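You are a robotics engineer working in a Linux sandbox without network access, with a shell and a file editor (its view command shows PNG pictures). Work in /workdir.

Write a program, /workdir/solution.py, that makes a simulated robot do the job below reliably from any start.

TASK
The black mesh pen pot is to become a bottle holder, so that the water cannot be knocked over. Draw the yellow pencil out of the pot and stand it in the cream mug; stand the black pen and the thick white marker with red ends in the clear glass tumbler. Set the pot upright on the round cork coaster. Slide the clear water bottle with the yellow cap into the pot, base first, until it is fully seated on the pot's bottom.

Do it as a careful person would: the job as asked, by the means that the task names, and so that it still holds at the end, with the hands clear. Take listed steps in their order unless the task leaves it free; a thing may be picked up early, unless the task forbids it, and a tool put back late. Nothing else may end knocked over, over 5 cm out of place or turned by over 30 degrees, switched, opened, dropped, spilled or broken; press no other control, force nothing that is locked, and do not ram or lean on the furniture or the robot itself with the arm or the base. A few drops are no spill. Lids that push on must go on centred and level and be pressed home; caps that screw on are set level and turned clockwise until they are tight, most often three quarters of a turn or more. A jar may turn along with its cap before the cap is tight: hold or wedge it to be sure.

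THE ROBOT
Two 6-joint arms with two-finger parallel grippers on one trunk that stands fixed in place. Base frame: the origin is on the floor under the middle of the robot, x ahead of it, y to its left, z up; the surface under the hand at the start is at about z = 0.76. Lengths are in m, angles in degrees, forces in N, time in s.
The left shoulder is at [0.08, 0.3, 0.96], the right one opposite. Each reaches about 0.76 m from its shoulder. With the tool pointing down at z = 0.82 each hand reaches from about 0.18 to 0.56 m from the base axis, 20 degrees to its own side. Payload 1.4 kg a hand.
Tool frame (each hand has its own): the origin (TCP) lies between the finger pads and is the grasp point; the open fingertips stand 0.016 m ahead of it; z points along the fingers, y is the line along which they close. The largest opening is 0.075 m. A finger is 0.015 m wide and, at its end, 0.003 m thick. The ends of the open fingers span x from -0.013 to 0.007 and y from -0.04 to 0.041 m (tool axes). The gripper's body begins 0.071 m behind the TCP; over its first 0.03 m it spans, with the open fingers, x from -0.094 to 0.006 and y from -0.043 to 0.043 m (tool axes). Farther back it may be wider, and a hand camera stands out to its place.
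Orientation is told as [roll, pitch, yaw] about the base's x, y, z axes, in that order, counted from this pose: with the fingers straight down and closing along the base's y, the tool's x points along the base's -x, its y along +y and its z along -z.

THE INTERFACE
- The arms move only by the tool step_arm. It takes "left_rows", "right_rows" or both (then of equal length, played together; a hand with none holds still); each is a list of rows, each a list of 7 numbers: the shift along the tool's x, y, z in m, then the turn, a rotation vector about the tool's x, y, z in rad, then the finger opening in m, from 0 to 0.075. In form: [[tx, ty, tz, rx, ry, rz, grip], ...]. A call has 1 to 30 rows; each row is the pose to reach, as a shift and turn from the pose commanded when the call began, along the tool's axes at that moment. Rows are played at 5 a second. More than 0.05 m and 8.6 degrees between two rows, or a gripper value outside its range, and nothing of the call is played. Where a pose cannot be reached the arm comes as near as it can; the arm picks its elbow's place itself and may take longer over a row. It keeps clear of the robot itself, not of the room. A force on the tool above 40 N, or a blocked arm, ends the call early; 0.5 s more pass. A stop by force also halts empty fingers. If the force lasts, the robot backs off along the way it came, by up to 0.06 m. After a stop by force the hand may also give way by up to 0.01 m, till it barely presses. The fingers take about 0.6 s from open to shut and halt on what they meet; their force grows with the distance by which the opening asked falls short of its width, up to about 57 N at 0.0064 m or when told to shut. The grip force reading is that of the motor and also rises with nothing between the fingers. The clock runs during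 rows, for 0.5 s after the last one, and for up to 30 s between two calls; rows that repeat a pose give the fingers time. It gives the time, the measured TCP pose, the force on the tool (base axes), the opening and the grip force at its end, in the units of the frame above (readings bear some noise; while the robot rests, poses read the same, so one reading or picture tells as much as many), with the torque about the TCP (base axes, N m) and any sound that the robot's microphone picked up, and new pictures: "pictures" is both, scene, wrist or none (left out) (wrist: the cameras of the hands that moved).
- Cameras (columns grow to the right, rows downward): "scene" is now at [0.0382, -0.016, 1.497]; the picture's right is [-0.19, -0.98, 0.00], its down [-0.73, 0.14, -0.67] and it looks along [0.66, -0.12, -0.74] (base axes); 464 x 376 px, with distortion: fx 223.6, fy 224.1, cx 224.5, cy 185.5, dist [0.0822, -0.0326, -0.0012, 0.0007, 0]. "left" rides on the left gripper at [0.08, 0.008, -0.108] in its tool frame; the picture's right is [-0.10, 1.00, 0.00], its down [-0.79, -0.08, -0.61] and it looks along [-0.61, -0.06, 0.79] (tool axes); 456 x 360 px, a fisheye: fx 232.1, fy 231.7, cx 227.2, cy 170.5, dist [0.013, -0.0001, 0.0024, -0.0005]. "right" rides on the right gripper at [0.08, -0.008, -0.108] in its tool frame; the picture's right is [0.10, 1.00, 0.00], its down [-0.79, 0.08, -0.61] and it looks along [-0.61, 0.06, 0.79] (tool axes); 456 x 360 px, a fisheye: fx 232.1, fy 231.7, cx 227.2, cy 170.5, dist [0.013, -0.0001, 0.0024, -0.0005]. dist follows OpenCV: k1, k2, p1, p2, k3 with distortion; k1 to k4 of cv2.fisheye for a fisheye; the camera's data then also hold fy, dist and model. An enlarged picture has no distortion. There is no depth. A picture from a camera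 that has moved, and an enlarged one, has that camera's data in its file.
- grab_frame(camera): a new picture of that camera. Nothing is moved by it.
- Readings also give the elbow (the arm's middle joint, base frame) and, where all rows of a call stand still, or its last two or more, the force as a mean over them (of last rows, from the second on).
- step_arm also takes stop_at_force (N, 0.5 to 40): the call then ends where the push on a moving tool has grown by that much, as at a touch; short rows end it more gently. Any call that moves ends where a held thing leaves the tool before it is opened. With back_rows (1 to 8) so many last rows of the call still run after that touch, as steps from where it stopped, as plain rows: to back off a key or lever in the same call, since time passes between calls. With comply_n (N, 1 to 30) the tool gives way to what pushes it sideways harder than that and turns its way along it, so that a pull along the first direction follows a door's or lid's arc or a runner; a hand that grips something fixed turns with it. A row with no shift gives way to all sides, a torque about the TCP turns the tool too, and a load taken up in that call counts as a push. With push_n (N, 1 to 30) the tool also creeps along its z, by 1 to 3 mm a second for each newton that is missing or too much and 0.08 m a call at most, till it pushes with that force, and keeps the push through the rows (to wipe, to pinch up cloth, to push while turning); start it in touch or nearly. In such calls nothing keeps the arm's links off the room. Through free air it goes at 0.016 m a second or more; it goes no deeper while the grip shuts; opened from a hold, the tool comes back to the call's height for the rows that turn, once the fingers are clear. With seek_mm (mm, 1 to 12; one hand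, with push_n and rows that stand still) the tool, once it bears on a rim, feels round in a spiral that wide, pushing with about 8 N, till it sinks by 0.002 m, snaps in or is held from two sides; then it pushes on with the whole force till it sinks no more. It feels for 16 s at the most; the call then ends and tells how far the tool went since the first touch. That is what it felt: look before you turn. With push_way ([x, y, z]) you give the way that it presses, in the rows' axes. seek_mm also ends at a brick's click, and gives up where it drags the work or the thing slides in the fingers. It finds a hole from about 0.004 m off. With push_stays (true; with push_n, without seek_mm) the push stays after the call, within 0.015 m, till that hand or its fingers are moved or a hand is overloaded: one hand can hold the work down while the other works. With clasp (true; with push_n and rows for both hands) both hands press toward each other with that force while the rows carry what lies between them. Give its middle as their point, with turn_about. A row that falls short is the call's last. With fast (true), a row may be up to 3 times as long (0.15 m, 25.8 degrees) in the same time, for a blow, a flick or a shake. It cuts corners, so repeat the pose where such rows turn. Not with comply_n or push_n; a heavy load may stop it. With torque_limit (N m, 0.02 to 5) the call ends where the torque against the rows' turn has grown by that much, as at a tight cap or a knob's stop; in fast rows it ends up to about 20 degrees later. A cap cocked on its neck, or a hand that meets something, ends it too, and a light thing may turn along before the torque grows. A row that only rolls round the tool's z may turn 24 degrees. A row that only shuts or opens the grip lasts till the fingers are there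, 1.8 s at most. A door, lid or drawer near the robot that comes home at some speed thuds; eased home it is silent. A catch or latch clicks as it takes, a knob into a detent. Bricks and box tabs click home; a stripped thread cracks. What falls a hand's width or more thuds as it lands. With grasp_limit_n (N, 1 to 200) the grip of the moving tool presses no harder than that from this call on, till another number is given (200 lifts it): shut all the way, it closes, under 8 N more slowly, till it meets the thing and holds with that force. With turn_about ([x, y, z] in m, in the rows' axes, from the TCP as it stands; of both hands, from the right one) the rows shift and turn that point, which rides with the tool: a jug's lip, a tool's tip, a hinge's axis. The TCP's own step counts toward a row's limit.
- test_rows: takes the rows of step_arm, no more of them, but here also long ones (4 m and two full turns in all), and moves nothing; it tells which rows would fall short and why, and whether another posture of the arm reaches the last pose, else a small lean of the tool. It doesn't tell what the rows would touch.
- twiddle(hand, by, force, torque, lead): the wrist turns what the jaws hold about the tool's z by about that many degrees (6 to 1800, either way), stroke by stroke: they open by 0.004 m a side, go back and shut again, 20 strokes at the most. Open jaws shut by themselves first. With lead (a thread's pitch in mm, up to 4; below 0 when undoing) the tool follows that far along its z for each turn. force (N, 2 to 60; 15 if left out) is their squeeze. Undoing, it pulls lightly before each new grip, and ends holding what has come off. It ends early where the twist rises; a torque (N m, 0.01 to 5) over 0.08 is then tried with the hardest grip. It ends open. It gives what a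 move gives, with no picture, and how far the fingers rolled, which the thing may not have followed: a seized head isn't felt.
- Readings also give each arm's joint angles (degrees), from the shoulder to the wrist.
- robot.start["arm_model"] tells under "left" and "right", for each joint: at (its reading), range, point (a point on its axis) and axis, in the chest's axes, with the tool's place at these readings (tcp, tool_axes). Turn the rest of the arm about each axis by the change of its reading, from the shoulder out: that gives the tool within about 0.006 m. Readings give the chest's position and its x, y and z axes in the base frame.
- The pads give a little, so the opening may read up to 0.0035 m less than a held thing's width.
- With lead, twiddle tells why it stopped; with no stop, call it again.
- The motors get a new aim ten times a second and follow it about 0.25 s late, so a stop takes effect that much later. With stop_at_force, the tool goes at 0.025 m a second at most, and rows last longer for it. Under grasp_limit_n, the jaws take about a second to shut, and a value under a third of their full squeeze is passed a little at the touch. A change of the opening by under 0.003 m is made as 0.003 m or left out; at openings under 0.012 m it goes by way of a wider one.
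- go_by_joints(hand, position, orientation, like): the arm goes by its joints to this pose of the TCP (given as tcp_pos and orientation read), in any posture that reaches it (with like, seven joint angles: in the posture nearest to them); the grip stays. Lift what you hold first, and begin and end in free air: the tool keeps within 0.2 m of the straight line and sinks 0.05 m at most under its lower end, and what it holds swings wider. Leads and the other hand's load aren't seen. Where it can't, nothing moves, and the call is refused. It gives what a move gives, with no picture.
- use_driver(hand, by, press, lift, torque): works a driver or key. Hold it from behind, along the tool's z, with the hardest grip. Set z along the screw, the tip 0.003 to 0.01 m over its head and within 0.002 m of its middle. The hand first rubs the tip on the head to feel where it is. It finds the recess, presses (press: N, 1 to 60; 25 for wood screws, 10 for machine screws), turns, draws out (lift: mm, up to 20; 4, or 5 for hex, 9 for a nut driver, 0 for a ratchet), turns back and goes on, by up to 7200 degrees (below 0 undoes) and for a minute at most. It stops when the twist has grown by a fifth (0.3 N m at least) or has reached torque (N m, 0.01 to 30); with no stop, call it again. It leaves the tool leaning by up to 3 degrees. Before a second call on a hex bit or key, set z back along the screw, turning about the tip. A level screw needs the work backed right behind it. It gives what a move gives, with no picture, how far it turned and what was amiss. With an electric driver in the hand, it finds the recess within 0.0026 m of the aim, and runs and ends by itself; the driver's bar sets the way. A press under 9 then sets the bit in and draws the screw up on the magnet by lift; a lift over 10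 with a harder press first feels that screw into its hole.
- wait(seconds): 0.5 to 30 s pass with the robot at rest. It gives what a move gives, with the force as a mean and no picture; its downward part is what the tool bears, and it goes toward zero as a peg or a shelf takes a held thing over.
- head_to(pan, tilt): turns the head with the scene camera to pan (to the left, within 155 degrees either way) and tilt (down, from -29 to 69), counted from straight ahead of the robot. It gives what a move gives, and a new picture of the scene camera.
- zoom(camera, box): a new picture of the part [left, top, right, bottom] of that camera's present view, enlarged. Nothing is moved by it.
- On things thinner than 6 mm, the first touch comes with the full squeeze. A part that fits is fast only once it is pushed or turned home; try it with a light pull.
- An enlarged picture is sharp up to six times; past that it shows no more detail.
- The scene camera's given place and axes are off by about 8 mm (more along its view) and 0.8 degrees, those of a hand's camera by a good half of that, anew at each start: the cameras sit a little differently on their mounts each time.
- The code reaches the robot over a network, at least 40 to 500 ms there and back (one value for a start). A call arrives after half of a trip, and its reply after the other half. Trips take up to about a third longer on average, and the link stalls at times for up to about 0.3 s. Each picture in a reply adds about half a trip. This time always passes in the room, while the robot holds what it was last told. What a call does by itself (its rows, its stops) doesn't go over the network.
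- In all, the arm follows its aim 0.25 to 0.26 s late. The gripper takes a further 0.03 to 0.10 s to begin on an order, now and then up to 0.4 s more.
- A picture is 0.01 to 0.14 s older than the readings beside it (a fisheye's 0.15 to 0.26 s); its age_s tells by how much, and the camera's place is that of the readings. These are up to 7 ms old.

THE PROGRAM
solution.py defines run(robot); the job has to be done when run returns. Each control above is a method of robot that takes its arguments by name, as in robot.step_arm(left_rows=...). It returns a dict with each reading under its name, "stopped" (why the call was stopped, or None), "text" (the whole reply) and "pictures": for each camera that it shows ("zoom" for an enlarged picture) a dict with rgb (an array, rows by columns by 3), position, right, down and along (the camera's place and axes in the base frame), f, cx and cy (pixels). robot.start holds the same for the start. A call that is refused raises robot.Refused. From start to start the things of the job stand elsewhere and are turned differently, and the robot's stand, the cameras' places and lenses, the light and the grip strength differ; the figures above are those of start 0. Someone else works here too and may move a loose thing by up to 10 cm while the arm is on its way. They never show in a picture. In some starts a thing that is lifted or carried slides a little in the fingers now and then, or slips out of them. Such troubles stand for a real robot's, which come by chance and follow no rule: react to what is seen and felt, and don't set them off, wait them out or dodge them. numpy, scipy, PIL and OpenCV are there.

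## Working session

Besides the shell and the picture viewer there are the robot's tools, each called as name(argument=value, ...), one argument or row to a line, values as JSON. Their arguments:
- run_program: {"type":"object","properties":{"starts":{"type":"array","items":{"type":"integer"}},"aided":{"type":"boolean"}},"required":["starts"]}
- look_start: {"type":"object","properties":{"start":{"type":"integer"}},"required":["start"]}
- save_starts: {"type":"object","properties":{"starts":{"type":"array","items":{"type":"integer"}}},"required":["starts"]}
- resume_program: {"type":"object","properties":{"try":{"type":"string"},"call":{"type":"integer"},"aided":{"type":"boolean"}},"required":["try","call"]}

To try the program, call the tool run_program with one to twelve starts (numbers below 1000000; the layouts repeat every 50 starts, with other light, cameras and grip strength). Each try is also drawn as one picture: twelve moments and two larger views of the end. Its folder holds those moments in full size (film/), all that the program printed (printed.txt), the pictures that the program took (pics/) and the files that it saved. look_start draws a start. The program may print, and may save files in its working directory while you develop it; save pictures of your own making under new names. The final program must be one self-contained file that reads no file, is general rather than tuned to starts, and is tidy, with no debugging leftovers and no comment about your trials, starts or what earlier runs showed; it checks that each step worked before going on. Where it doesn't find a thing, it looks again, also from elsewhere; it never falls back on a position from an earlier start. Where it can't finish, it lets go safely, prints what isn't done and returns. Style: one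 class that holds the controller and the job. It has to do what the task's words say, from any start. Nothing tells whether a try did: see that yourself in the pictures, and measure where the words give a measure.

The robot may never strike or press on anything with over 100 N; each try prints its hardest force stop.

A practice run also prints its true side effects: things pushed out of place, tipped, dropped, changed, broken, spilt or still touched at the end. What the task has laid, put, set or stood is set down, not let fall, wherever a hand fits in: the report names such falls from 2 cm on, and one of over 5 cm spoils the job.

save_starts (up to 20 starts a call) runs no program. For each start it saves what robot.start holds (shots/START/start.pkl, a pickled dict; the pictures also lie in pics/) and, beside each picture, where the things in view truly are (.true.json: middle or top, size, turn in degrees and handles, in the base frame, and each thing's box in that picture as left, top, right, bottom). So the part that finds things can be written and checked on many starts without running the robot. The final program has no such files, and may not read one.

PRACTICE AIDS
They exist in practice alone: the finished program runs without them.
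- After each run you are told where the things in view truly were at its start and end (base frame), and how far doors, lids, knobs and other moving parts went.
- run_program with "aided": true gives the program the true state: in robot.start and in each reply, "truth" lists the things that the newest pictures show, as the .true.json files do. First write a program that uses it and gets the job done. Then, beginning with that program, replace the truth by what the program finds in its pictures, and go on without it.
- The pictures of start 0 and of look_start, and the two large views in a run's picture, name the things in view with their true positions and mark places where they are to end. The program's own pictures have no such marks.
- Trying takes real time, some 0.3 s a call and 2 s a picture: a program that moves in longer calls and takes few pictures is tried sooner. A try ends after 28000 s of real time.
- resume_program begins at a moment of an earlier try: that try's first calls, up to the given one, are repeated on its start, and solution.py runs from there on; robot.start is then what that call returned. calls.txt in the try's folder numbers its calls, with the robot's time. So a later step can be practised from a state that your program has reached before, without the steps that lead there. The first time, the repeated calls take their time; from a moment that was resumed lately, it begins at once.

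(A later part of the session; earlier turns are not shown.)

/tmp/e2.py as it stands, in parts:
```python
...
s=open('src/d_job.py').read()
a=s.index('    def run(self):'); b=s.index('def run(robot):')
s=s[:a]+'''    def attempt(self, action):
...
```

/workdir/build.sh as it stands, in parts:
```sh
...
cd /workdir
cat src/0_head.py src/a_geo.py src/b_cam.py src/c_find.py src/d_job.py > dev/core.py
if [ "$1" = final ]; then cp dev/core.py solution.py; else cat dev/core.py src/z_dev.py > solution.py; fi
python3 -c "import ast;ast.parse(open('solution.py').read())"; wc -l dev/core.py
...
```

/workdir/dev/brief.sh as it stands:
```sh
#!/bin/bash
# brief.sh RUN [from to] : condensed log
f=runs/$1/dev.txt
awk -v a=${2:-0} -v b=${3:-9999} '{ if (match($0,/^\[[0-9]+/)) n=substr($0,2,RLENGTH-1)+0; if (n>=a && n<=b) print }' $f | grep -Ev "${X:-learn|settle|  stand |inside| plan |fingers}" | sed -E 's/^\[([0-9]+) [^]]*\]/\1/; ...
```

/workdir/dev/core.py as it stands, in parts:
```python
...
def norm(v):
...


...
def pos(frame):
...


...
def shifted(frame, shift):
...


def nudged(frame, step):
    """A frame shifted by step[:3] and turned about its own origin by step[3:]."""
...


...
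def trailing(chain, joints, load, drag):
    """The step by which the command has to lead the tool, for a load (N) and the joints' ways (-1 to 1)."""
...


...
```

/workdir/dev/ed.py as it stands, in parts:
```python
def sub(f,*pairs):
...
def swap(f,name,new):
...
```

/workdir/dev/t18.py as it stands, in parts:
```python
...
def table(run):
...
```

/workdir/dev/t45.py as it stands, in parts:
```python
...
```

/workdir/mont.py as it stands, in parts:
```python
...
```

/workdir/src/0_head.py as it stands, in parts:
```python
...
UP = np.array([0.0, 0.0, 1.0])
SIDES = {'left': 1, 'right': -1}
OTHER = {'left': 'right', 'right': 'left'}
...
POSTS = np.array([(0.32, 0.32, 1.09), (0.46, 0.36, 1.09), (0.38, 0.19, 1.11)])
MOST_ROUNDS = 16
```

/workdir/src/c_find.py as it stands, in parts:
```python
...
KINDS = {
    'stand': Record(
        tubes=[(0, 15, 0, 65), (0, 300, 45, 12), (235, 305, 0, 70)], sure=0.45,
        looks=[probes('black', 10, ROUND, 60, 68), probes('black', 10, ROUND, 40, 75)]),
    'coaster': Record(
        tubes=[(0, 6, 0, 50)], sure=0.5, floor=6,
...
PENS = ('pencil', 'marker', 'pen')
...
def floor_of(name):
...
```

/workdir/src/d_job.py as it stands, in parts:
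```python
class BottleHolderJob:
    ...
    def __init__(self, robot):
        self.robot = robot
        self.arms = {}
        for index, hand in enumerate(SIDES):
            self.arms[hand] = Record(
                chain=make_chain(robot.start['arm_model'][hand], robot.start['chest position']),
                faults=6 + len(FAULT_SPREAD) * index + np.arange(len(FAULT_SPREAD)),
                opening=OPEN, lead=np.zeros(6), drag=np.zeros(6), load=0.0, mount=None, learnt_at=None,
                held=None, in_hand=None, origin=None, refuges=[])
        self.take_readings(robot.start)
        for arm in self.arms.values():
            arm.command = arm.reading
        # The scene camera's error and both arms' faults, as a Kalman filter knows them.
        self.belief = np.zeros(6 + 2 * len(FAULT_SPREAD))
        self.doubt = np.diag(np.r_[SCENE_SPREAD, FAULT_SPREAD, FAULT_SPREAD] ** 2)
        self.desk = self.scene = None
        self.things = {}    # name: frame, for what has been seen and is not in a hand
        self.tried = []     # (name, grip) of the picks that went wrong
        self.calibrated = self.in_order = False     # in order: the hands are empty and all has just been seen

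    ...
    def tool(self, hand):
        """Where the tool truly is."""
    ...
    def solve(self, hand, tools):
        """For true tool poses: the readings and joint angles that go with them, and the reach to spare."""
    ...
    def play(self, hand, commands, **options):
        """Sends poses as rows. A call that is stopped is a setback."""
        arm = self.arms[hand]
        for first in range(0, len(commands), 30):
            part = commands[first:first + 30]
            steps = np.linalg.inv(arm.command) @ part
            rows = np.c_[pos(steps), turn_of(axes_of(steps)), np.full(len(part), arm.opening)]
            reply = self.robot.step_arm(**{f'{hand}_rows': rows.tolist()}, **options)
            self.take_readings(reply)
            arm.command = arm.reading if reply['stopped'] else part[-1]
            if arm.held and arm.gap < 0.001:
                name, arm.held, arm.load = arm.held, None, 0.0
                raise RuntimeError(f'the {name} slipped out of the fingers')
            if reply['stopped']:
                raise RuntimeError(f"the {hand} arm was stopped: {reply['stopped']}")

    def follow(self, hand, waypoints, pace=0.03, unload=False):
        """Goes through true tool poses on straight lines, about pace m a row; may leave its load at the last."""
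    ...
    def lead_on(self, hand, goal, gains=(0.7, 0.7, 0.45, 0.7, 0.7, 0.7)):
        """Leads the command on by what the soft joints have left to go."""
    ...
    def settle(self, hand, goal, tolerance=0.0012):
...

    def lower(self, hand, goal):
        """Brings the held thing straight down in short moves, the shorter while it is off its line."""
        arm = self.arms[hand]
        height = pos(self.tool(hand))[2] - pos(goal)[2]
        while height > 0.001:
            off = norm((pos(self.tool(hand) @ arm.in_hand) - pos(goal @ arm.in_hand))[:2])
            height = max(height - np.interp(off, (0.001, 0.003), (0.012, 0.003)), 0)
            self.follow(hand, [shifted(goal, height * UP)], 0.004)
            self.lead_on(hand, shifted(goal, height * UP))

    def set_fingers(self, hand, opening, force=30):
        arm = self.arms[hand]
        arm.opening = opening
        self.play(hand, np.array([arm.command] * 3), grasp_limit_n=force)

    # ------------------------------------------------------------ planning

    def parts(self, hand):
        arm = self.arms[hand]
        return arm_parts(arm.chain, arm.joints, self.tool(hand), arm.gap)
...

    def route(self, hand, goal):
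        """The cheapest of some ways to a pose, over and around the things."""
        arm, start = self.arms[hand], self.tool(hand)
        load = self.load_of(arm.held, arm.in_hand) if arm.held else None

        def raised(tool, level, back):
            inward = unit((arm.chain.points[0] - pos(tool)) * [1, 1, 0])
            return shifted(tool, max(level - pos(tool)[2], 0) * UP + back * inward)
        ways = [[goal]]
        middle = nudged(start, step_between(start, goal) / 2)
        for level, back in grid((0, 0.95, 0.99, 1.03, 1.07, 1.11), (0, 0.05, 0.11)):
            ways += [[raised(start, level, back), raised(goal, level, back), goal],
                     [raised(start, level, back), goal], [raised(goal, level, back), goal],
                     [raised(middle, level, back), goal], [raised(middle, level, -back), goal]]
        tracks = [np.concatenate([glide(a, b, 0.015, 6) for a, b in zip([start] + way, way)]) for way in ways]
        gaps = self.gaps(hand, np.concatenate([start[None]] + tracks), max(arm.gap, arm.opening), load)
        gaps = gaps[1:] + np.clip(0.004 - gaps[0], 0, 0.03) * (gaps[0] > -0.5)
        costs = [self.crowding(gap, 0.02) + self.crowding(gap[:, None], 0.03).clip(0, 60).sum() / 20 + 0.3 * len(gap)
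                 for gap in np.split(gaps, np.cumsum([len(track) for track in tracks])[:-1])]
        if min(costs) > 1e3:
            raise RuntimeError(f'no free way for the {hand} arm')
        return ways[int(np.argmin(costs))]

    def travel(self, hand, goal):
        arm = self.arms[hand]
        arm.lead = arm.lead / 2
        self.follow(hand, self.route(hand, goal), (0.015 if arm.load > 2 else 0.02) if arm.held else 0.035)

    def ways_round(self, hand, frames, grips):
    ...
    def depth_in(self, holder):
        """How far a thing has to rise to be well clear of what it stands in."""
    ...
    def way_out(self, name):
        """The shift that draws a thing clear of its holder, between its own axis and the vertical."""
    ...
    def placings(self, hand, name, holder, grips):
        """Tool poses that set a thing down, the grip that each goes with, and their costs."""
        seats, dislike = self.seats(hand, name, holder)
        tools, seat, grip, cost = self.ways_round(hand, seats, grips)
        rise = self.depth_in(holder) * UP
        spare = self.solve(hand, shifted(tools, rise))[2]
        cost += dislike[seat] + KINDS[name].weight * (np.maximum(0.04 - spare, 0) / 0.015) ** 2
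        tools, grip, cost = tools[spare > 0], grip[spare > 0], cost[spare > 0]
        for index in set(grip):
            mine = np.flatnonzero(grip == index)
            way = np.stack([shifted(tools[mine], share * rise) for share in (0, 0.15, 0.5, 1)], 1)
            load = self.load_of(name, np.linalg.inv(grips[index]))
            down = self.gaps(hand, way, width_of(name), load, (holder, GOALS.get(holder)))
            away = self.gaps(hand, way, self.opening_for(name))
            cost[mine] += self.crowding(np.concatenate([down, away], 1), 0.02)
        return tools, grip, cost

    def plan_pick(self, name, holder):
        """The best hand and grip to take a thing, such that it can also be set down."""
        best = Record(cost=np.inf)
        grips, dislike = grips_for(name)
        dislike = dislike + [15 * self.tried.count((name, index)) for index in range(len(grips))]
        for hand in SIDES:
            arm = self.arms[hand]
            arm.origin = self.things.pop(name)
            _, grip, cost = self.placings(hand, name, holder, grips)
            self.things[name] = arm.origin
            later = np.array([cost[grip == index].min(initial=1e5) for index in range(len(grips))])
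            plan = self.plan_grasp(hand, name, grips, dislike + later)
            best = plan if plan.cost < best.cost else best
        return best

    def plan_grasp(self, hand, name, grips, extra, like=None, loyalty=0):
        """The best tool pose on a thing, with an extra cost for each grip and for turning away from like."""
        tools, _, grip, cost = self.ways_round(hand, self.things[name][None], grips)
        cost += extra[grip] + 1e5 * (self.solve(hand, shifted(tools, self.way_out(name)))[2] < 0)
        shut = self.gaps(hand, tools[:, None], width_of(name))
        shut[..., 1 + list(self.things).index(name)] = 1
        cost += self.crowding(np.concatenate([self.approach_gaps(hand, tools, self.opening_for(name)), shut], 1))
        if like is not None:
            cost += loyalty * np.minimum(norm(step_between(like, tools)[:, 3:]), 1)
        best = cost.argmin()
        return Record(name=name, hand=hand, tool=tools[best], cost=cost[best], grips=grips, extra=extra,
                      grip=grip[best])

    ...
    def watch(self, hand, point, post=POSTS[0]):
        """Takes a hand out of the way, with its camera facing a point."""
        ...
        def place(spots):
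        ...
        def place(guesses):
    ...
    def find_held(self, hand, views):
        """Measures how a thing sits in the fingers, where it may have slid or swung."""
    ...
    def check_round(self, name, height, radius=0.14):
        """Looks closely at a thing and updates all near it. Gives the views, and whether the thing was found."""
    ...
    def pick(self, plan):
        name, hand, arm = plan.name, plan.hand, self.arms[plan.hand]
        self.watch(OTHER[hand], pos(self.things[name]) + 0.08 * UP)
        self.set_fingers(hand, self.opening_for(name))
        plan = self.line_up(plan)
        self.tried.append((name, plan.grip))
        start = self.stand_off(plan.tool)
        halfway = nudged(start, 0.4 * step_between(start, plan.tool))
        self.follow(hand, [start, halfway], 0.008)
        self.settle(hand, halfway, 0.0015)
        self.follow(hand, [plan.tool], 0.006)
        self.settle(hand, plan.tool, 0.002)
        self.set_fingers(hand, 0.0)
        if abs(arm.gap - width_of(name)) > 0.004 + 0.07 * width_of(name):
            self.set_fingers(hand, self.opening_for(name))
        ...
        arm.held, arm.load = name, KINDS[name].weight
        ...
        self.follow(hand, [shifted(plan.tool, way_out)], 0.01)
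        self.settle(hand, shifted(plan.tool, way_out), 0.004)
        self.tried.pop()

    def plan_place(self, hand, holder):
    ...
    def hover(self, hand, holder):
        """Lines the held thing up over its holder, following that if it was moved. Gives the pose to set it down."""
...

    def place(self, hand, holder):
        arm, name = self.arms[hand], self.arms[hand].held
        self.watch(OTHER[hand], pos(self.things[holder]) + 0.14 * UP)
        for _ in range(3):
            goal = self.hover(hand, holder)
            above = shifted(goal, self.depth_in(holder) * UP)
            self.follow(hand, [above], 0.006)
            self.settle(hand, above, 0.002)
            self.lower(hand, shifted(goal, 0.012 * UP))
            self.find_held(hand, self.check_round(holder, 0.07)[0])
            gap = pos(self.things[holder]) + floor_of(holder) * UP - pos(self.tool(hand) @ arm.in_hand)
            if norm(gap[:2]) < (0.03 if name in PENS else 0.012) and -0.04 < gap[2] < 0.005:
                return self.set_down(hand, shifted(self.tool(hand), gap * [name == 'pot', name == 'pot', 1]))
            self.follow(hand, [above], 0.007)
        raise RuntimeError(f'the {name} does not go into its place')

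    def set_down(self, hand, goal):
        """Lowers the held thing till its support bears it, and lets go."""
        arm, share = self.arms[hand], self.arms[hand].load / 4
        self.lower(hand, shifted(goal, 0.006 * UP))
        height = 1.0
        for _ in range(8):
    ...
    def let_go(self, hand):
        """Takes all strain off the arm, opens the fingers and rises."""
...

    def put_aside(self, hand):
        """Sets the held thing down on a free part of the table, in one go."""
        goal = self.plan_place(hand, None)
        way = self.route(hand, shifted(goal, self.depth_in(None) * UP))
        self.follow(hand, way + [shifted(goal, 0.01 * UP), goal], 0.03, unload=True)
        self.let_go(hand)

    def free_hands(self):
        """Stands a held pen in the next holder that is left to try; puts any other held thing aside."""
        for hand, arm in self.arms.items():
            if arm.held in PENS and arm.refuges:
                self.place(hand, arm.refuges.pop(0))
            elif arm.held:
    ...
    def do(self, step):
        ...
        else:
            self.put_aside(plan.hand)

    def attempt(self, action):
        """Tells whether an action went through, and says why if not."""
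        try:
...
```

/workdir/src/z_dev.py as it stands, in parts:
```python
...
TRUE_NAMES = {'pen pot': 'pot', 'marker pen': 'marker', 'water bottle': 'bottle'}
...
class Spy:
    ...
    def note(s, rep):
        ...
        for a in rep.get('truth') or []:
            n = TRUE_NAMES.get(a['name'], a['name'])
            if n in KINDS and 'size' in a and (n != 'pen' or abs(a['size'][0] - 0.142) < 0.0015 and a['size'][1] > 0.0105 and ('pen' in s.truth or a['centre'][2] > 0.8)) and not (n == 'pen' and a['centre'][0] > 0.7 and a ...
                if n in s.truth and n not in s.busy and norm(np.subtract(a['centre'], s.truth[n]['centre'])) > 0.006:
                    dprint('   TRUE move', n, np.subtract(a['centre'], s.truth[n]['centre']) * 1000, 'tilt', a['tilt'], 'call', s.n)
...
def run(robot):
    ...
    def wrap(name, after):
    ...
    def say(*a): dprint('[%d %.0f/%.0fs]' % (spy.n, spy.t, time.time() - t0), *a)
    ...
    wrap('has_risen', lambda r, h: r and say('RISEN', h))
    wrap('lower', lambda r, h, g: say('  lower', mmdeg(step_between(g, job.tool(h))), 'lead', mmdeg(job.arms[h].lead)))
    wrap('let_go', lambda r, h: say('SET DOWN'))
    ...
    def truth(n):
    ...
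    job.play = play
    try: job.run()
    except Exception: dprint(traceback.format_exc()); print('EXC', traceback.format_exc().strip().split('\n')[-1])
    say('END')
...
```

```bash
cd /workdir && cat dev/show.py; cat src/b_cam.py | sed -n 1,110p; cat dev/t39.py dev/t40.py
```

```text
import sys,pickle; sys.path[:0]=['dev','.']
from core import *
from mont import mont
np.set_printoptions(precision=2,suppress=True,linewidth=200)
def load(run): return pickle.load(open(f'runs/{run}/log.pkl','rb'))
def draw(v,things,size=380):
    im=np.ascontiguousarray(v.rgb[...,::-1]).copy()
    if v.hidden is not None: im[v.hidden]=im[v.hidden]*0.7+np.array([70,0,0])
    k=size/im.shape[0]; im=cv2.resize(im,None,fx=k,fy=k,interpolation=cv2.INTER_AREA)
    for n,F in things.items():
        if n in PENS: P=np.array([[0,0,0],[0,0,length_of(n)]])
        else: P=np.vstack([(t[2]+t[3])/1000*heading(np.arange(0,360,20))+t[1]/1000*UP for t in KINDS[n].tubes[::2]]+[radius_of(n)*heading(np.arange(0,360,20))]*(n=='bottle'))
        for u in (project(v,carry(F,P))+.5)*k-.5:
            if np.abs(u).max()<3000: cv2.circle(im,(int(u[0]*8),int(u[1]*8)),20 if n in PENS else 9,(255,255,0),-1,cv2.LINE_AA,3)
    return im
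if __name__=='__main__':
    L=load(sys.argv[1]); ims=[]; lab=[]
    for c in map(int,sys.argv[2:]):
        E=[e for e in L['log'] if e.call==c]; e=E[-1]; T=dict(e.things)
        for x in E:
            if x.tag=='held': T[x.name]=x.extra[0]@x.extra[2]
        if e.tag!='held': T[e.name]=e.extra[0] if e.tag=='standing' else e.extra[0][0]
        for i in e.views: ims.append(draw(L['views'][i],T,int(__import__('os').environ.get('S',380)))); lab.append(c)
    mont(ims,'view/a.png',int(__import__('os').environ.get('C',3)),1,lab)


# ---------------------------------------------------------------- cameras

def make_view(picture):
    axes = np.transpose([picture['right'], picture['down'], picture['along']])
    return Record(rgb=picture['rgb'], model=picture.get('model'), dist=picture.get('dist'),
                  pose=pose(picture['position'], Rotation.from_matrix(axes).as_matrix()),
                  focal=np.array([picture['f'], picture.get('fy', picture['f'])]),
                  centre=np.array([picture['cx'], picture['cy']]), hidden=None, tones=None)


def fisheye_gain(view, angle):
    return np.polyval([*view.dist[::-1], 1], angle * angle)


def through_lens(view, points):
    """Pixels of points given in the camera's own axes (fisheye or enlarged picture)."""
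    flat, depth = points[..., :2], points[..., 2:]
    if view.model == 'fisheye':
        radius = np.maximum(np.hypot(flat[..., :1], flat[..., 1:]), 1e-9)
        angle = np.arctan2(radius, depth)
        return flat * (angle * fisheye_gain(view, angle) / radius) * view.focal + view.centre
    return flat / np.maximum(depth, 1e-6) * view.focal + view.centre


def sight_lines(view, pixels):
    """Directions of pixels in the camera's own axes."""
    flat = (pixels - view.centre) / view.focal
    if view.model == 'fisheye':
        radius = np.maximum(norm(flat), 1e-9)[..., None]
        angle = radius / fisheye_gain(view, radius / fisheye_gain(view, radius))
        return np.concatenate([flat * np.sin(angle) / radius, np.cos(angle)], -1)
    return unit(np.concatenate([flat, np.ones_like(flat[..., :1])], -1))


def project(view, points, camera=None):
    camera = view.pose if camera is None else camera
    return through_lens(view, (points - pos(camera)) @ axes_of(camera))


def on_table(camera, lines):
    """Where sight lines, in the camera's own axes, meet the table."""
    lines = lines @ axes_of(camera).T
    return pos(camera) + lines * (TABLE - pos(camera)[2]) / np.minimum(lines[..., 2:], -1e-6)


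def pixel_grid(view, fineness=1):
    height, width = view.rgb.shape[:2]
    return (np.stack(np.meshgrid(np.arange(width * fineness), np.arange(height * fineness)), -1)
            - (fineness - 1) / 2) / fineness


def sample(image, pixels, outside=np.nan):
    """The image's values at any array of pixel positions."""
    flat = pixels.reshape(-1, 2).astype(np.float32)
    padded = np.pad(flat, ((0, -len(flat) % 512), (0, 0))).reshape(-1, 512, 2)
    values = cv2.remap(image, padded, None, cv2.INTER_LINEAR, borderValue=(outside,) * 4)
    return values.reshape(-1, *image.shape[2:])[:len(flat)].reshape(pixels.shape[:-1] + image.shape[2:])


def blur(image, sigma):
    return cv2.GaussianBlur(image, (0, 0), sigma)


def shrink(mask, size):
    return cv2.erode(mask.astype(np.uint8), np.ones((size, size), np.uint8)) > 0


def log_colour(rgb):
    return np.log(rgb.astype(np.float32) + 6)


def mosaic(views, focal=760.0):
    """One picture out of several enlarged ones of the same camera."""
    low = np.min([-v.centre / v.focal for v in views], 0)
    high = np.max([(v.rgb.shape[1::-1] - v.centre - 1) / v.focal for v in views], 0)
    size = tuple(int(n) for n in (high - low) * focal)
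    total, weight = np.zeros((*size[::-1], 3), np.float32), np.zeros(size[::-1], np.float32)
    for v in views:
        scale = focal / v.focal
        warp = np.c_[np.diag(scale), -low * focal - scale * v.centre]
        inset = [np.minimum(np.arange(n), np.arange(n)[::-1]) for n in v.rgb.shape[:2]]
        share = cv2.warpAffine(np.minimum(np.minimum.outer(*inset), 16).astype(np.float32) ** 2, warp, size)
        total += share[..., None] * cv2.warpAffine(v.rgb.astype(np.float32), warp, size, flags=cv2.INTER_CUBIC,
                                                   borderMode=cv2.BORDER_REPLICATE)
        weight += share
    rgb = np.clip(total / np.maximum(weight, 1e-6)[..., None], 0, 255).astype(np.uint8)
    return Record(**{**vars(views[0]), 'rgb': rgb, 'focal': np.full(2, focal), 'centre': -low * focal,
                     'hidden': weight <= 0})


def fit_mount(views, nominal):
    """The hand camera's place in the tool frame, from the outline of the open fingers."""
    def dense(corners, count):
        return np.concatenate([np.linspace(a, b, count, endpoint=False) for a, b in zip(corners, corners[1:])])
    side = np.vstack([dense(FINGER_BACK, 8), dense(FINGER_SLANT, 10), dense(FINGER_TIP, 4)]) + [0, OPEN / 2, 0]
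    outline = np.vstack([side, side * [1, -1, 1]])
    edges = 0
    for v in views:
        smooth = blur(v.rgb.astype(np.float32), 0.8)
        slope = cv2.Sobel(smooth, cv2.CV_32F, 1, 0) ** 2 + cv2.Sobel(smooth, cv2.CV_32F, 0, 1) ** 2
        edges = edges + np.log(np.sqrt(slope.sum(2)) + 8) / len(views)
    spread = np.array([0.003] * 3 + [0.006] * 3)

    def score(steps, image):
        pixels = through_lens(views[0], carry(np.linalg.inv(nudged(nominal, steps)), outline))
        return sample(image, pixels, 0).mean(1) - 0.003 * ((steps / spread) ** 2).sum(1)
    noise = np.random.default_rng(0).standard_normal((3000, 6)) * spread
    soft = blur(edges, 2.0)
# collect held-pot / held-bottle cases
import sys,pickle,glob; sys.path.insert(0,'dev')
from core import *
out=[]
for r in sorted(glob.glob('runs/02[0-9]_*')):
    try: L=pickle.load(open(r+'/log.pkl','rb'))
    except Exception: continue
    for e in L['log']:
        if e.tag=='held' and e.name in('pot','bottle') and all(i in L['views'] for i in e.views):
            V=[L['views'][i] for i in e.views]
            out.append(Record(run=r[5:],call=e.call,name=e.name,things=e.things,truth={k:dict(v) for k,v in e.truth.items()},tool=e.extra[0],a=e.extra[1],b=e.extra[2],views=V))
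pickle.dump(out,open('dev/held.pkl','wb')); print(len(out))
import sys,pickle,glob; sys.path.insert(0,'dev')
from core import *
import core
np.set_printoptions(precision=1,suppress=True,linewidth=200)
C=[c for c in pickle.load(open('dev/held.pkl','rb')) if c.name==sys.argv[1] and not (c.run=='022_start21' and c.call>330)]
E=[];E0=[];Q=[]
for c in C:
    job=BottleHolderJob.__new__(BottleHolderJob); arm=Record(held=c.name,in_hand=c.a); job.arms={'left':arm}; job.tool=lambda h:c.tool; job.things=dict(c.things)
    for v in c.views: v.tones=None
    ok=job.find_held('left',c.views)
    for v in c.views: v.tones=None
    ref='coaster'; off=np.array(c.truth[ref]['centre'])-[0,0,0.003]-pos(c.things[ref])
    def err(H):
        F=c.tool@H; t=c.truth[c.name]; m=(F@[0,0,{'pot':0.049,'bottle':0.1065}[c.name],1])[:3]
        return np.r_[(m+off-t['centre'])*1000, tilt_of(axes_of(F)[:,2])-t['tilt']]
    e,e0=err(arm.in_hand),err(c.b); E.append(e); E0.append(e0)
    if norm(e[:2])>5 or abs(e[2])>6 or abs(e[3])>2.5 or not ok: print(c.run,c.call,ok,e,e0)
E,E0=np.array(E),np.array(E0)
print(len(E),'new mean',E.mean(0),'sd',E.std(0),'old mean',E0.mean(0),'sd',E0.std(0))
```

```bash
cd /workdir && S=640 C=2 python3 dev/show.py 023_start27 65
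```

```text
(no output)
```

View /workdir/view/a.png

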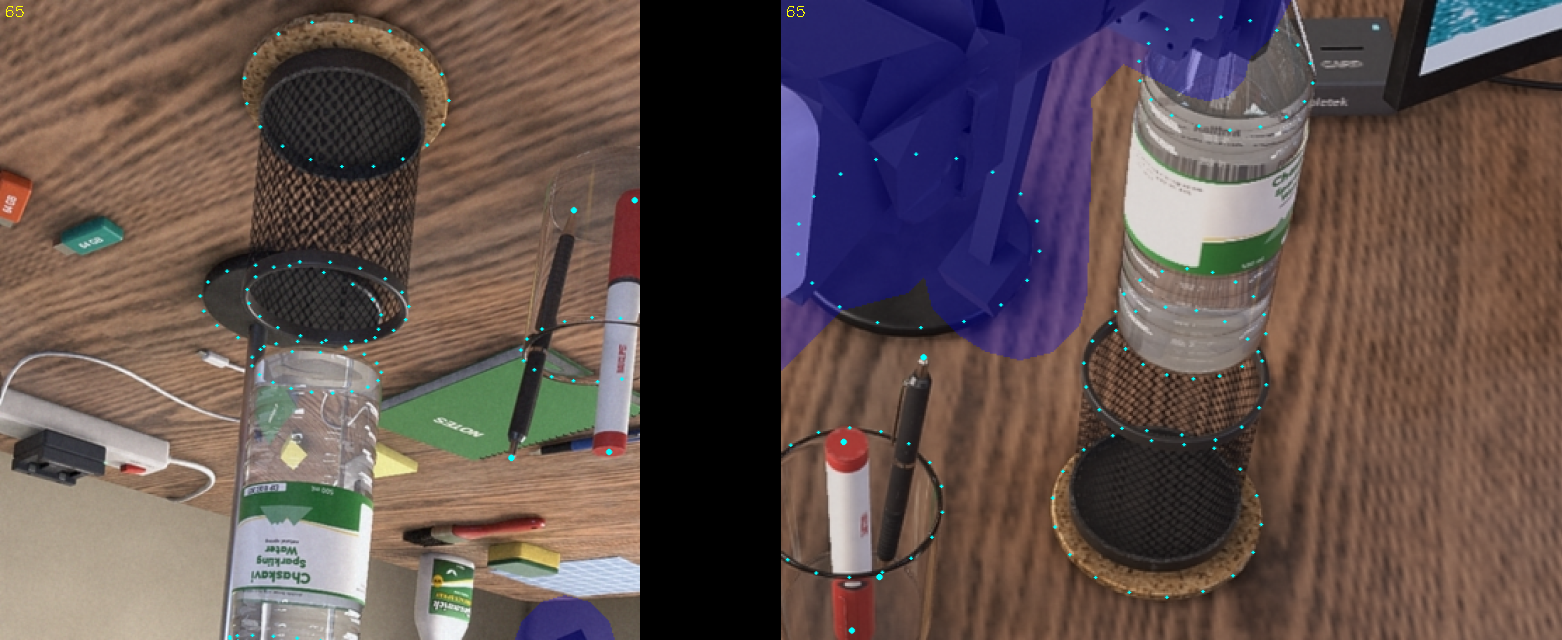

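```bash
cd /workdir && cat dev/ed.py && cat > /tmp/e1.py <<'E'
import sys; sys.path.insert(0,'dev')
from ed import *
sub('d_job.py', """            arm.command = arm.reading if reply['stopped'] else part[-1]
            if arm.held and arm.gap < 0.001:
                name, arm.held, arm.load = arm.held, None, 0.0
                raise RuntimeError(f'the {name} slipped out of the fingers')
            if reply['stopped']:
                raise RuntimeError(f"the {hand} arm was stopped: {reply['stopped']}")
""", """            name, arm.command = arm.held, part[-1]
            if arm.gap < 0.001:
                arm.held, arm.load = None, 0.0
            if reply['stopped']:    # the command became the measured pose, and a loaded arm has sunk below that
                sag = trailing(arm.chain, arm.joints, arm.load, 0)
                sunk = (pos(arm.command) - pos(arm.reading))[2] / max(sag[2], 0.001) - 1
                arm.command = nudged(arm.reading, np.clip(sunk, 0, 1) * sag)
            if name and not arm.held:
                raise RuntimeError(f'the {name} slipped out of the fingers')
            if reply['stopped']:
                raise RuntimeError(f"the {hand} arm {reply['stopped']}")
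""")
swap('d_job.py', 'lower', '''    def lower(self, hand, goal):
        """Brings the held thing straight down in short moves, the shorter while it is off its line.

        Tells whether it got there; it gives up where the thing comes to rest on the way.
        """
        arm, lead, stalls = self.arms[hand], self.arms[hand].lead, 0
        aimed = height = (pos(self.tool(hand)) - pos(goal))[2]
        while aimed > 0.001:
            off = norm((pos(self.tool(hand) @ arm.in_hand) - pos(goal @ arm.in_hand))[:2])
            aimed = max(aimed - np.interp(off, (0.001, 0.003), (0.012, 0.003)), height - 0.015, 0)
            self.follow(hand, [shifted(goal, aimed * UP)], 0.004)
            self.lead_on(hand, shifted(goal, aimed * UP))
            before, height = height, (pos(self.tool(hand)) - pos(goal))[2]
            stalls = stalls + 1 if height > max(aimed + 0.008, before - 0.002) else 0
            if stalls == 3:
                arm.lead = lead
                return False
        return True
''')
sub('d_job.py', '''    def route(self, hand, goal):
        """The cheapest of some ways to a pose, over and around the things."""
        arm, start = self.arms[hand], self.tool(hand)
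''', '''    def route(self, hand, start, goal):
        """The cheapest of some ways between two poses, over and around the things."""
        arm = self.arms[hand]
''', '''        self.follow(hand, self.route(hand, goal), (0.015 if arm.load > 2 else 0.02) if arm.held else 0.035)
''', '''        pace = (0.015 if arm.load > 2 else 0.02) if arm.held else 0.035
        self.follow(hand, self.route(hand, self.tool(hand), goal), pace)

    def strain(self, hand, name, tools):
        """The cost of holding a thing at tool poses: with the arm stretched, or far behind its command."""
        readings, joints, spare = self.solve(hand, tools)
        weight = KINDS[name].weight
        behind = norm(pos(readings) - pos(tools) + trailing(self.arms[hand].chain, joints, weight, 0)[:, :3])
        return (1e5 * (spare <= 0) + weight * (np.maximum(0.04 - spare, 0) / 0.015) ** 2
                + (np.maximum(behind - 0.05, 0) / 0.008) ** 2)
''', '''        spare = self.solve(hand, shifted(tools, rise))[2]
        cost += dislike[seat] + KINDS[name].weight * (np.maximum(0.04 - spare, 0) / 0.015) ** 2
        tools, grip, cost = tools[spare > 0], grip[spare > 0], cost[spare > 0]
''', '''        cost += dislike[seat] + self.strain(hand, name, shifted(tools, rise))
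        tools, grip, cost = tools[cost < 1e5], grip[cost < 1e5], cost[cost < 1e5]
''', '''        cost += extra[grip] + 1e5 * (self.solve(hand, shifted(tools, self.way_out(name)))[2] < 0)
''', '''        cost += extra[grip] + self.strain(hand, name, shifted(tools, self.way_out(name)))
''', '''        dislike = dislike + [15 * self.tried.count((name, index)) for index in range(len(grips))]
        for hand in SIDES:
            arm = self.arms[hand]
''', '''        failures = [plan for plan in self.failures if plan.name == name]
        for plan in failures:
            dislike[plan.grip] += 10
        for hand in SIDES:
            arm = self.arms[hand]
''', '''            plan = self.plan_grasp(hand, name, grips, dislike + later)
''', '''            plan = self.plan_grasp(hand, name, grips, dislike + later + 8 * sum(old.hand == hand for old in failures))
''', '''        self.tried = []     # (name, grip) of the picks that went wrong
''', '''        self.failures = []  # the plans that went wrong
''', '''        self.tried.append((name, plan.grip))
''', '''        self.failures.append(plan)      # till it has worked
''', '''        self.settle(hand, shifted(plan.tool, way_out), 0.004)
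        self.tried.pop()
''', '''        self.settle(hand, shifted(plan.tool, way_out), 0.004)
''', '''            self.put_aside(plan.hand)

''', '''            self.put_aside(plan.hand)
        self.failures.pop()

''')
swap('d_job.py', 'place', '''    def place(self, hand, holder):
        """Puts the held thing in or on its holder; where it catches on the rim, it tries again a little aside."""
        arm, name = self.arms[hand], self.arms[hand].held
        self.watch(OTHER[hand], pos(self.things[holder]) + 0.14 * UP)
        for aside in ASIDE:
            goal = shifted(self.hover(hand, holder), aside)
            above = shifted(goal, self.depth_in(holder) * UP)
            self.follow(hand, [above], 0.006)
            self.settle(hand, above, 0.002)
            if self.lower(hand, shifted(goal, 0.012 * UP)):
                self.find_held(hand, self.check_round(holder, 0.07)[0])
                gap = self.way_to_floor(hand, holder)
                if norm(gap[:2]) < (0.03 if name in PENS else 0.012) and -0.04 < gap[2] < 0.005:
                    return self.set_down(hand, shifted(self.tool(hand), gap if name == 'pot' else gap * UP))
            self.follow(hand, [above], 0.007)
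        raise RuntimeError(f'the {name} does not go into its place')

    def way_to_floor(self, hand, holder):
        """The shift from the foot of the held thing to the middle of a holder's floor."""
        return pos(self.things[holder]) + floor_of(holder) * UP - pos(self.tool(hand) @ self.arms[hand].in_hand)
''')
swap('d_job.py', 'put_aside', '''    def put_aside(self, hand):
        """Sets the held thing down in one go: a bottle that is partly in the pot there, else on the table."""
        inside = self.arms[hand].held == 'bottle' and 'pot' in self.things
        gap = self.way_to_floor(hand, 'pot') if inside else -UP
        if norm(gap[:2]) < 0.015 and gap[2] > -0.08:
            self.follow(hand, [shifted(self.tool(hand), gap * UP)], 0.008, unload=True)
        else:
            clear, goal = shifted(self.tool(hand), 0.025 * UP), self.plan_place(hand, None)
            way = self.route(hand, clear, shifted(goal, self.depth_in(None) * UP))
            self.follow(hand, [clear, *way, shifted(goal, 0.01 * UP), goal], 0.03, unload=True)
        self.let_go(hand)
''')
sub('0_head.py', "MOST_ROUNDS = 16\n", """# Where a held thing is aimed, one try after the other, from where its holder is seen.
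ASIDE = 0.0045 * np.array([(0, 0, 0), (0, 0, 0), (1, 0, 0), (0, -1, 0), (-1, 0, 0), (0, 1, 0)])
MOST_ROUNDS = 16
""")
sub('z_dev.py', "            n = TRUE_NAMES.get(a['name'], a['name'])\n", "            n = TRUE_NAMES.get(a['name'], a['name'])\n            if n == 'lid': s.truth['lid'] = a\n",
 "wrap('lower', lambda r, h, g: say('  lower', ", "wrap('lower', lambda r, h, g: say('  lower' if r else 'STALL', ")
E
python3 /tmp/e1.py && cat build.sh && ./build.sh 022_start27 268 && python3 -c "import sys; sys.path.insert(0,'dev'); import core"
```

```text
def sub(f,*pairs):
    p='/workdir/src/'+f; s=open(p).read()
    for a,b in zip(pairs[::2],pairs[1::2]):
        assert s.count(a)==1,(s.count(a),a)
        s=s.replace(a,b)
    open(p,'w').write(s)
def swap(f,name,new):
    "replace a whole def (method or function)"
    import re
    p='/workdir/src/'+f; s=open(p).read()
    m=re.search(r'^( {4}|)def %s\(.*?(?=\n\n+(?:\1| {0,4})(?:def |# ---|class |[A-Z]+[, ])|\Z)'%name,s,re.S|re.M); assert m,name
    ind=len(m.group(1)); L=s[m.start():].split('\n'); n=1
    while n<len(L) and (not L[n].strip() or len(L[n])-len(L[n].lstrip())>ind): n+=1
    while not L[n-1].strip(): n-=1
    open(p,'w').write(s[:m.start()]+'\n'.join([new.strip('\n')]+L[n:]))
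#!/bin/bash
cd /workdir
cat src/0_head.py src/a_geo.py src/b_cam.py src/c_find.py src/d_job.py > dev/core.py
if [ "$1" = final ]; then cp dev/core.py solution.py; else cat dev/core.py src/z_dev.py > solution.py; fi
python3 -c "import ast;ast.parse(open('solution.py').read())"; wc -l dev/core.py
if [ -n "$2" ]; then sed -i "s/^RESUME = None/RESUME = ('$1', $2)/" solution.py; fi
1483 dev/core.py
```

resume_program(
  try="022_start27",
  call=268,
  aided=true,
)

```text
start 27: the program ran to its end; ended at 472 s after 77 calls; force stops 0; side effects: none; picture: runs/027_start27/film.png
truly, at the start (base frame, m): pencil middle [0.437, 0.035, 0.849], turned -178.0 degrees; mug middle [0.515, 0.246, 0.807], turned 152.0 degrees; marker pen middle [0.398, 0.049, 0.831], turned 48.0 degrees; tumbler middle [0.521, 0.021, 0.806], turned 106.0 degrees; pen middle [0.419, 0.058, 0.835], turned -123.0 degrees; pen pot middle [0.405, 0.034, 0.809], turned -59.0 degrees; coaster middle [0.579, -0.124, 0.763], turned -36.0 degrees; water bottle middle [0.431, -0.23, 0.866], turned -50.0 degrees; lid middle [0.431, -0.23, 0.97], turned -50.0 degrees; control key middle [0.367, -0.639, 0.785], slid to -0.0 (shut 0.0, open 0.004); backtick key middle [0.44, -0.621, 0.792], slid to -0.0 (shut 0.0, open 0.004); tab key middle [0.423, -0.63, 0.79], slid to -0.0 (shut 0.0, open 0.004); caps lock key middle [0.405, -0.636, 0.788], slid to -0.0 (shut 0.0, open 0.004); pen middle [0.74, 0.345, 0.765], turned -6.0 degrees; escape key middle [0.464, -0.616, 0.795], slid to -0.0 (shut 0.0, open 0.004); shift key middle [0.387, -0.645, 0.787], slid to -0.0 (shut 0.0, open 0.004)
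truly, at the end (base frame, m): pencil middle [0.536, 0.207, 0.852], turned 93.0 degrees; mug middle [0.515, 0.246, 0.807], turned 152.0 degrees; marker pen middle [0.506, 0.021, 0.839], turned 48.0 degrees; tumbler middle [0.521, 0.021, 0.806], turned 106.0 degrees; pen middle [0.542, 0.0, 0.842], turned 121.0 degrees; pen pot middle [0.582, -0.122, 0.815], turned -83.0 degrees; coaster middle [0.579, -0.124, 0.763], turned -36.0 degrees; water bottle middle [0.583, -0.121, 0.876], turned -32.0 degrees; lid middle [0.583, -0.121, 0.98], turned -32.0 degrees; backtick key middle [0.44, -0.621, 0.792], slid to -0.0 (shut 0.0, open 0.004); escape key middle [0.464, -0.616, 0.795], slid to -0.0 (shut 0.0, open 0.004); tab key middle [0.423, -0.63, 0.79], slid to -0.0 (shut 0.0, open 0.004); control key middle [0.367, -0.639, 0.785], slid to -0.0 (shut 0.0, open 0.004); caps lock key middle [0.405, -0.636, 0.788], slid to -0.0 (shut 0.0, open 0.004); shift key middle [0.387, -0.645, 0.787], slid to -0.0 (shut 0.0, open 0.004)
truly, parts that move: control key slides from 0 (shut) to 4 (open) mm: -0 at the start, -0 to -0 on the way, -0 at the end; backtick key slides from 0 (shut) to 4 (open) mm: -0 at the start, -0 to -0 on the way, -0 at the end; tab key slides from 0 (shut) to 4 (open) mm: -0 at the start, -0 to -0 on the way, -0 at the end; caps lock key slides from 0 (shut) to 4 (open) mm: -0 at the start, -0 to -0 on the way, -0 at the end; escape key slides from 0 (shut) to 4 (open) mm: -0 at the start, -0 to -0 on the way, -0 at the end; shift key slides from 0 (shut) to 4 (open) mm: -0 at the start, -0 to -0 on the way, -0 at the end; one key slides from 0 (shut) to 4 (open) mm: -0 at the start, -0 to -0 on the way, -0 at the end; monitor power button slides from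 0 (shut) to 2 (open) mm: -0 at the start, -0 to -0 on the way, -0 at the end
The job is done.
```

```bash
cd /workdir && dev/brief.sh 027_start27 | head -60; grep -E 'plan bottle|STALL' runs/027_start27/dev.txt; python3 dev/t45.py runs/027_start27 | cut -c1-400
```

```text
12 STOCK [{'bottle': 'pot'}]
12 PICK bottle right
29 LIFTED gap 0.0294
37 held bottle q 1.84 change [-0.3 0. -0.8 0. -0.3 -0. ] [ 575.4 -120.7 128.2] tilt 0
37 centre [ 575.2 -121. 236.2] true [ 580. -124. 234.] z [0.887, 1.101]
50 lower [-0.1 0.6 2.2 0.1 0.2 0.1] lead [-6.9 0.1 -0.2 0.8 1.4 0.3]
55 held bottle q 1.43 change [-4.5 0.1 -0.6 -0.1 -2. 0.1] [ 573.9 -116. 28.4] tilt 2
55 centre [ 573.1 -120.3 136.3] true [ 580. -121. 132.] z [0.785, 0.998]
57 lower [ 0.5 -0.5 1.1 0. -0. 0. ] lead [-7.5 0. -1.2 0.8 1.5 0.2]
64 SET DOWN
76 STOCK []
PRINT The job is done.
76 END
[12 380/25s]  plan bottle left cost 13.7 [ 425. -228.  959.] az -96 dip 0
[12 380/25s]  plan bottle right cost 10.6 [ 425.  -228.   960.2] az 56 dip 20
[21 394/43s]  plan bottle right cost 10.6 [ 425.2 -228.6  960.2] az 56 dip 20
027_start27 right pot moved [0. 0. 0.] max pot tilt 0
     26(4,-3 t2) 28(1,-2 t1) 24(-1,-2 t1) 28(-1,-2 t1) 12(-1,-1 t1) -2(-2,-1 t1) -6(-1,0 t1) -16(-1,0 t1) -30(-1,0 t0) -39(-2,0 t0) -41(1,1 t1)
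{'name': 'water bottle', 'centre': [0.434, -0.231, 0.896], 'size': [0.064, 0.064, 0.213], 'yaw': -50.0, 'tilt': 0, 'foot_top_z': [0.789, 1.003]}
```

```bash
cd /workdir && python3 - <<'E'
import sys; sys.path.insert(0,'dev')
from ed import *
sub('z_dev.py', "    try: job.run()\n", "    if 'inject' in globals(): inject(job, say)\n    try: job.run()\n")
E
./build.sh 022_start27 268 && cat >> solution.py <<'E'

def inject(job, say):
    g = job.strain
    def strain(hand, name, tools):
        c = g(hand, name, tools)
        return np.where(c < 1e5, 0, c) if not job.failures else c
    job.strain = strain
    h = job.hover; n = [0]
    def hover(hand, holder):
        n[0] += 1
        return shifted(h(hand, holder), np.array([0.005, 0.006, 0]))
    job.hover = hover
E
```

```text
1483 dev/core.py
```

resume_program(
  try="022_start27",
  call=268,
  aided=true,
)

```text
start 27: the program ran to its end; ended at 1196 s after 576 calls; force stops 0; side effects: none; picture: runs/028_start27/film.png
truly, at the start (base frame, m): pencil middle [0.437, 0.035, 0.849], turned -178.0 degrees; mug middle [0.515, 0.246, 0.807], turned 152.0 degrees; marker pen middle [0.398, 0.049, 0.831], turned 48.0 degrees; tumbler middle [0.521, 0.021, 0.806], turned 106.0 degrees; pen middle [0.419, 0.058, 0.835], turned -123.0 degrees; pen pot middle [0.405, 0.034, 0.809], turned -59.0 degrees; coaster middle [0.579, -0.124, 0.763], turned -36.0 degrees; water bottle middle [0.431, -0.23, 0.866], turned -50.0 degrees; lid middle [0.431, -0.23, 0.97], turned -50.0 degrees; control key middle [0.367, -0.639, 0.785], slid to -0.0 (shut 0.0, open 0.004); backtick key middle [0.44, -0.621, 0.792], slid to -0.0 (shut 0.0, open 0.004); tab key middle [0.423, -0.63, 0.79], slid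 to -0.0 (shut 0.0, open 0.004); caps lock key middle [0.405, -0.636, 0.788], slid to -0.0 (shut 0.0, open 0.004); pen middle [0.74, 0.345, 0.765], turned -6.0 degrees; escape key middle [0.464, -0.616, 0.795], slid to -0.0 (shut 0.0, open 0.004); shift key middle [0.387, -0.645, 0.787], slid to -0.0 (shut 0.0, open 0.004)
truly, at the end (base frame, m): pencil middle [0.536, 0.207, 0.852], turned 93.0 degrees; mug middle [0.515, 0.246, 0.807], turned 152.0 degrees; marker pen middle [0.506, 0.021, 0.839], turned 48.0 degrees; tumbler middle [0.521, 0.021, 0.806], turned 106.0 degrees; pen middle [0.542, 0.0, 0.842], turned 121.0 degrees; pen pot middle [0.584, -0.12, 0.815], turned -74.0 degrees; coaster middle [0.581, -0.123, 0.763], turned -36.0 degrees; water bottle middle [0.367, -0.271, 0.791], turned -44.0 degrees; lid middle [0.296, -0.346, 0.79], turned -44.0 degrees; backtick key middle [0.44, -0.621, 0.792], slid to -0.0 (shut 0.0, open 0.004); escape key middle [0.464, -0.616, 0.795], slid to -0.0 (shut 0.0, open 0.004); tab key middle [0.423, -0.63, 0.79], slid to -0.0 (shut 0.0, open 0.004); control key middle [0.367, -0.639, 0.785], slid to -0.0 (shut 0.0, open 0.004); caps lock key middle [0.405, -0.636, 0.788], slid to -0.0 (shut 0.0, open 0.004); shift key middle [0.387, -0.645, 0.787], slid to -0.0 (shut 0.0, open 0.004); one key middle [0.444, -0.64, 0.792], slid to -0.0 (shut 0.0, open 0.004)
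truly, parts that move: control key slides from 0 (shut) to 4 (open) mm: -0 at the start, -0 to -0 on the way, -0 at the end; backtick key slides from 0 (shut) to 4 (open) mm: -0 at the start, -0 to -0 on the way, -0 at the end; tab key slides from 0 (shut) to 4 (open) mm: -0 at the start, -0 to -0 on the way, -0 at the end; caps lock key slides from 0 (shut) to 4 (open) mm: -0 at the start, -0 to -0 on the way, -0 at the end; escape key slides from 0 (shut) to 4 (open) mm: -0 at the start, -0 to -0 on the way, -0 at the end; shift key slides from 0 (shut) to 4 (open) mm: -0 at the start, -0 to -0 on the way, -0 at the end; one key slides from 0 (shut) to 4 (open) mm: -0 at the start, -0 to -0 on the way, -0 at the end; function one key slides from 0 (shut) to 4 (open) mm: -0 at the start, -0 to -0 on the way, -0 at the end
Setback: the left arm stopped in row 7 (left hand): the arm was blocked; the commanded pose is now the measured one.
Setback: the right arm stopped in row 3 (right hand): the arm was blocked; the commanded pose is now the measured one.
Setback: the bottle was not found.
Setback: the bottle was not found.
Setback: the bottle was not found.
Setback: the bottle was not found.
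Setback: the bottle was not found.
Setback: the bottle was not found.
Setback: the bottle was not found.
Setback: the bottle was not found.
Setback: the bottle was not found.
Setback: the bottle was not found.
Setback: the bottle was not found.
Setback: the bottle was not found.
Not done: the bottle is not in its place at the pot.
```

```bash
cd /workdir && dev/brief.sh 028_start27 | head -60; grep -E 'plan bottle|STALL' runs/028_start27/dev.txt; python3 dev/t45.py runs/028_start27 | cut -c1-1400
```

```text
12 STOCK [{'bottle': 'pot'}]
12 PICK bottle left
26 LIFTED gap 0.0303
33 held bottle q 1.84 change [-4.1 0.1 -6.4 0. 1. 0.1] [ 571.6 -117.2 137.6] tilt 0
33 centre [ 572.2 -117.7 245.6] true [ 578. -120. 242.] z [0.896, 1.109]
44 STALL [ 1.4 -1. 78.5 -1. -1.6 -0. ] lead [-1.9 2.8 3.5 0.2 -0.3 -0.4]
52 held bottle q 1.84 change [-1.8 0. -2. -0. -0.3 -0. ] [ 570.8 -117.3 130.3] tilt 0
52 centre [ 570.8 -117.5 238.3] true [ 578. -121. 233.] z [0.887, 1.1]
 TRUE move pot [-19. 25. 0.] tilt 0 call 58
 TEXT 58 t: 455.2 left joints allow a turn about the tool's z of: [120.0, -110.0] stops so far: 1 stopped in row 7 (left hand): the arm was blocked; the commanded pose is
PRINT Setback: the left arm stopped in row 7 (left hand): the arm was blocked; the commanded pose is now the measured one.
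62 SET DOWN
74 STOCK [{'pot': 'coaster'}, {'bottle': 'pot'}]
74 PICK pot right
91 LIFTED gap 0.006
99 held pot q 1.66 change [-1.5 0.9 5.9 0.2 -0.6 -0.2] [ 577.6 -118.2 32.1] tilt 1
99 centre [ 576.8 -118.1 81.1] true [ 584. -120. 82.] z [0.793, 0.891]
103 lower [ 0.1 0.2 -0.4 -0. 0. 0. ] lead [-3. -1.3 5. 0.6 0.4 -0.4]
108 held pot q 1.56 change [ 0.2 0.1 0.7 -0.1 -0.6 -0. ] [ 578.3 -116.8 18.3] tilt 1
108 centre [ 577.8 -117. 67.3] true [ 585. -119. 69.] z [0.779, 0.879]
110 lower [ 0.7 0. -3.9 0. 0. -0.1] lead [-2.6 -1. 10. 0.9 -0.2 -0.3]
117 SET DOWN
129 STOCK [{'bottle': 'pot'}]
129 PICK bottle right
147 LIFTED gap 0.03
154 held bottle q 1.86 change [ 2. 6. -2. -0.5 0.8 1.6] [ 565.5 -115.3 125.9] tilt 2
154 centre [ 569.1 -115.1 233.9] true [ 573. -118. 232.] z [0.884, 1.1]
 TRUE move pot [-3. 8. -5.] tilt 0 call 163
 TRUE move pot [-15. -10. 0.] tilt 0 call 166
 TEXT 166 t: 602.9 right joints allow a turn about the tool's z of: [150.0, -80.0] stops so far: 2 stopped in row 3 (right hand): the arm was blocked; the commanded pose 
PRINT Setback: the right arm stopped in row 3 (right hand): the arm was blocked; the commanded pose is now the measured one.
 TRUE move pot [-80. -46. -6.] tilt 0 call 167
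 TEXT 170 t: 618.4 right joints allow a turn about the tool's z of: [160.0, -70.0] heard: thud stops so far: 2
170 SET DOWN
178 MISS bottle
182 MISS bottle
188 MISS bottle
194 MISS bottle
196 STOCK [{'pot': 'coaster'}, {'bottle': 'pot'}]
196 PICK pot right
212 LIFTED gap 0.0078
220 held pot q 1.60 change [ 0.3 1.3 3. -0.1 -1.6 0.3] [ 574.4 -113. 33.1] tilt 2
220 centre [ 573.4 -113.9 82.1] true [ 580. -115. 83.] z [0.793, 0.893]
223 lower [-0.7 0.6 -2. 0. 0.5 0.2] lead [ 1.3 -2.6 9.2 0.3 -0.9 -0.5]
228 held pot q 1.57 change [-0.5 1. -0.7 -0.1 -0.5 0.2] [ 576.8 -113.8 18.1] tilt 0
228 centre [ 576.9 -114.2 67.1] true [ 584. -116. 67.] z [0.778, 0.877]
230 lower [-0.3 0.4 -3.2 -0.2 0.2 -0.1] lead [ 2.1 -3. 13.5 0.6 -1.3 -0.3]
237 SET DOWN
245 MISS bottle
249 MISS bottle
255 MISS bottle
261 MISS bottle
263 STOCK [{'bottle': 'pot'}]
PRINT Setback: the bottle was not found.
271 MISS bottle
275 MISS bottle
281 MISS bottle
287 MISS bottle
289 STOCK [{'bottle': 'pot'}]
PRINT Setback: the bottle was not found.
[12 380/27s]  plan bottle left cost 3.1 [ 424.9 -228.   960.2] az -56 dip 20
[12 380/27s]  plan bottle right cost 3.1 [ 424.9 -228.   960.2] az 8 dip 20
[20 396/49s]  plan bottle left cost 3.1 [ 424.4 -227.9  960.2] az -56 dip 20
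[44 438/179s] STALL [ 1.4 -1.  78.5 -1.  -1.6 -0. ] lead [-1.9  2.8  3.5  0.2 -0.3 -0.4]
[129 542/431s]  plan bottle left cost 21.5 [ 428.6 -232.1  959. ] az -96 dip 0
[129 542/431s]  plan bottle right cost 11.3 [ 428.6 -232.1  961.8] az 48 dip 30
[138 555/450s]  plan bottle right cost 11.3 [ 429.6 -233.2  961.8] az 48 dip 30
028_start27 left pot moved [-9. 11.  0.] max pot tilt 10
     38(-2,2 t1) 32(-3,2 t0) 23(0,2 t0) 17(2,3 t0) 17(2,3 t0) 17(2,3 t0) 19(2,3 t1) 4(1,4 t0) -2(3,4 t1) -4(3,2 t2) -4(3,2 t2) -4(2,1 t2) -5(2,1 t2) 36(-1,4 t2) 32(-4,0 t1) 30(-5,0 t1) 23(-6,1 t0) 25(2,5 t0) 14(2,5 t1) 13(2,4 t1) 15(3,3 t0) 16(4,5 t0) -26(8,-8 t6) 27(-2,1 t1) 22(-8,2 t2) 21(0,5 t1) 2(0,5 t1) 2(3,6 t1) 1(1,6 t1) -3(1,6 t1) -8(3,4 t2) -12(2,5 t4) -12(1,4 t4) -32(-5,-8 t4) -33(-1,-6 t4) -34(0,-6 t5)
{'name': 'water bottle', 'centre': [0.433, -0.235, 0.893], 'size': [0.064, 0.064, 0.213], 'yaw': -51.0, 'tilt': 0, 'foot_top_z': [0.786, 1.0]}
```

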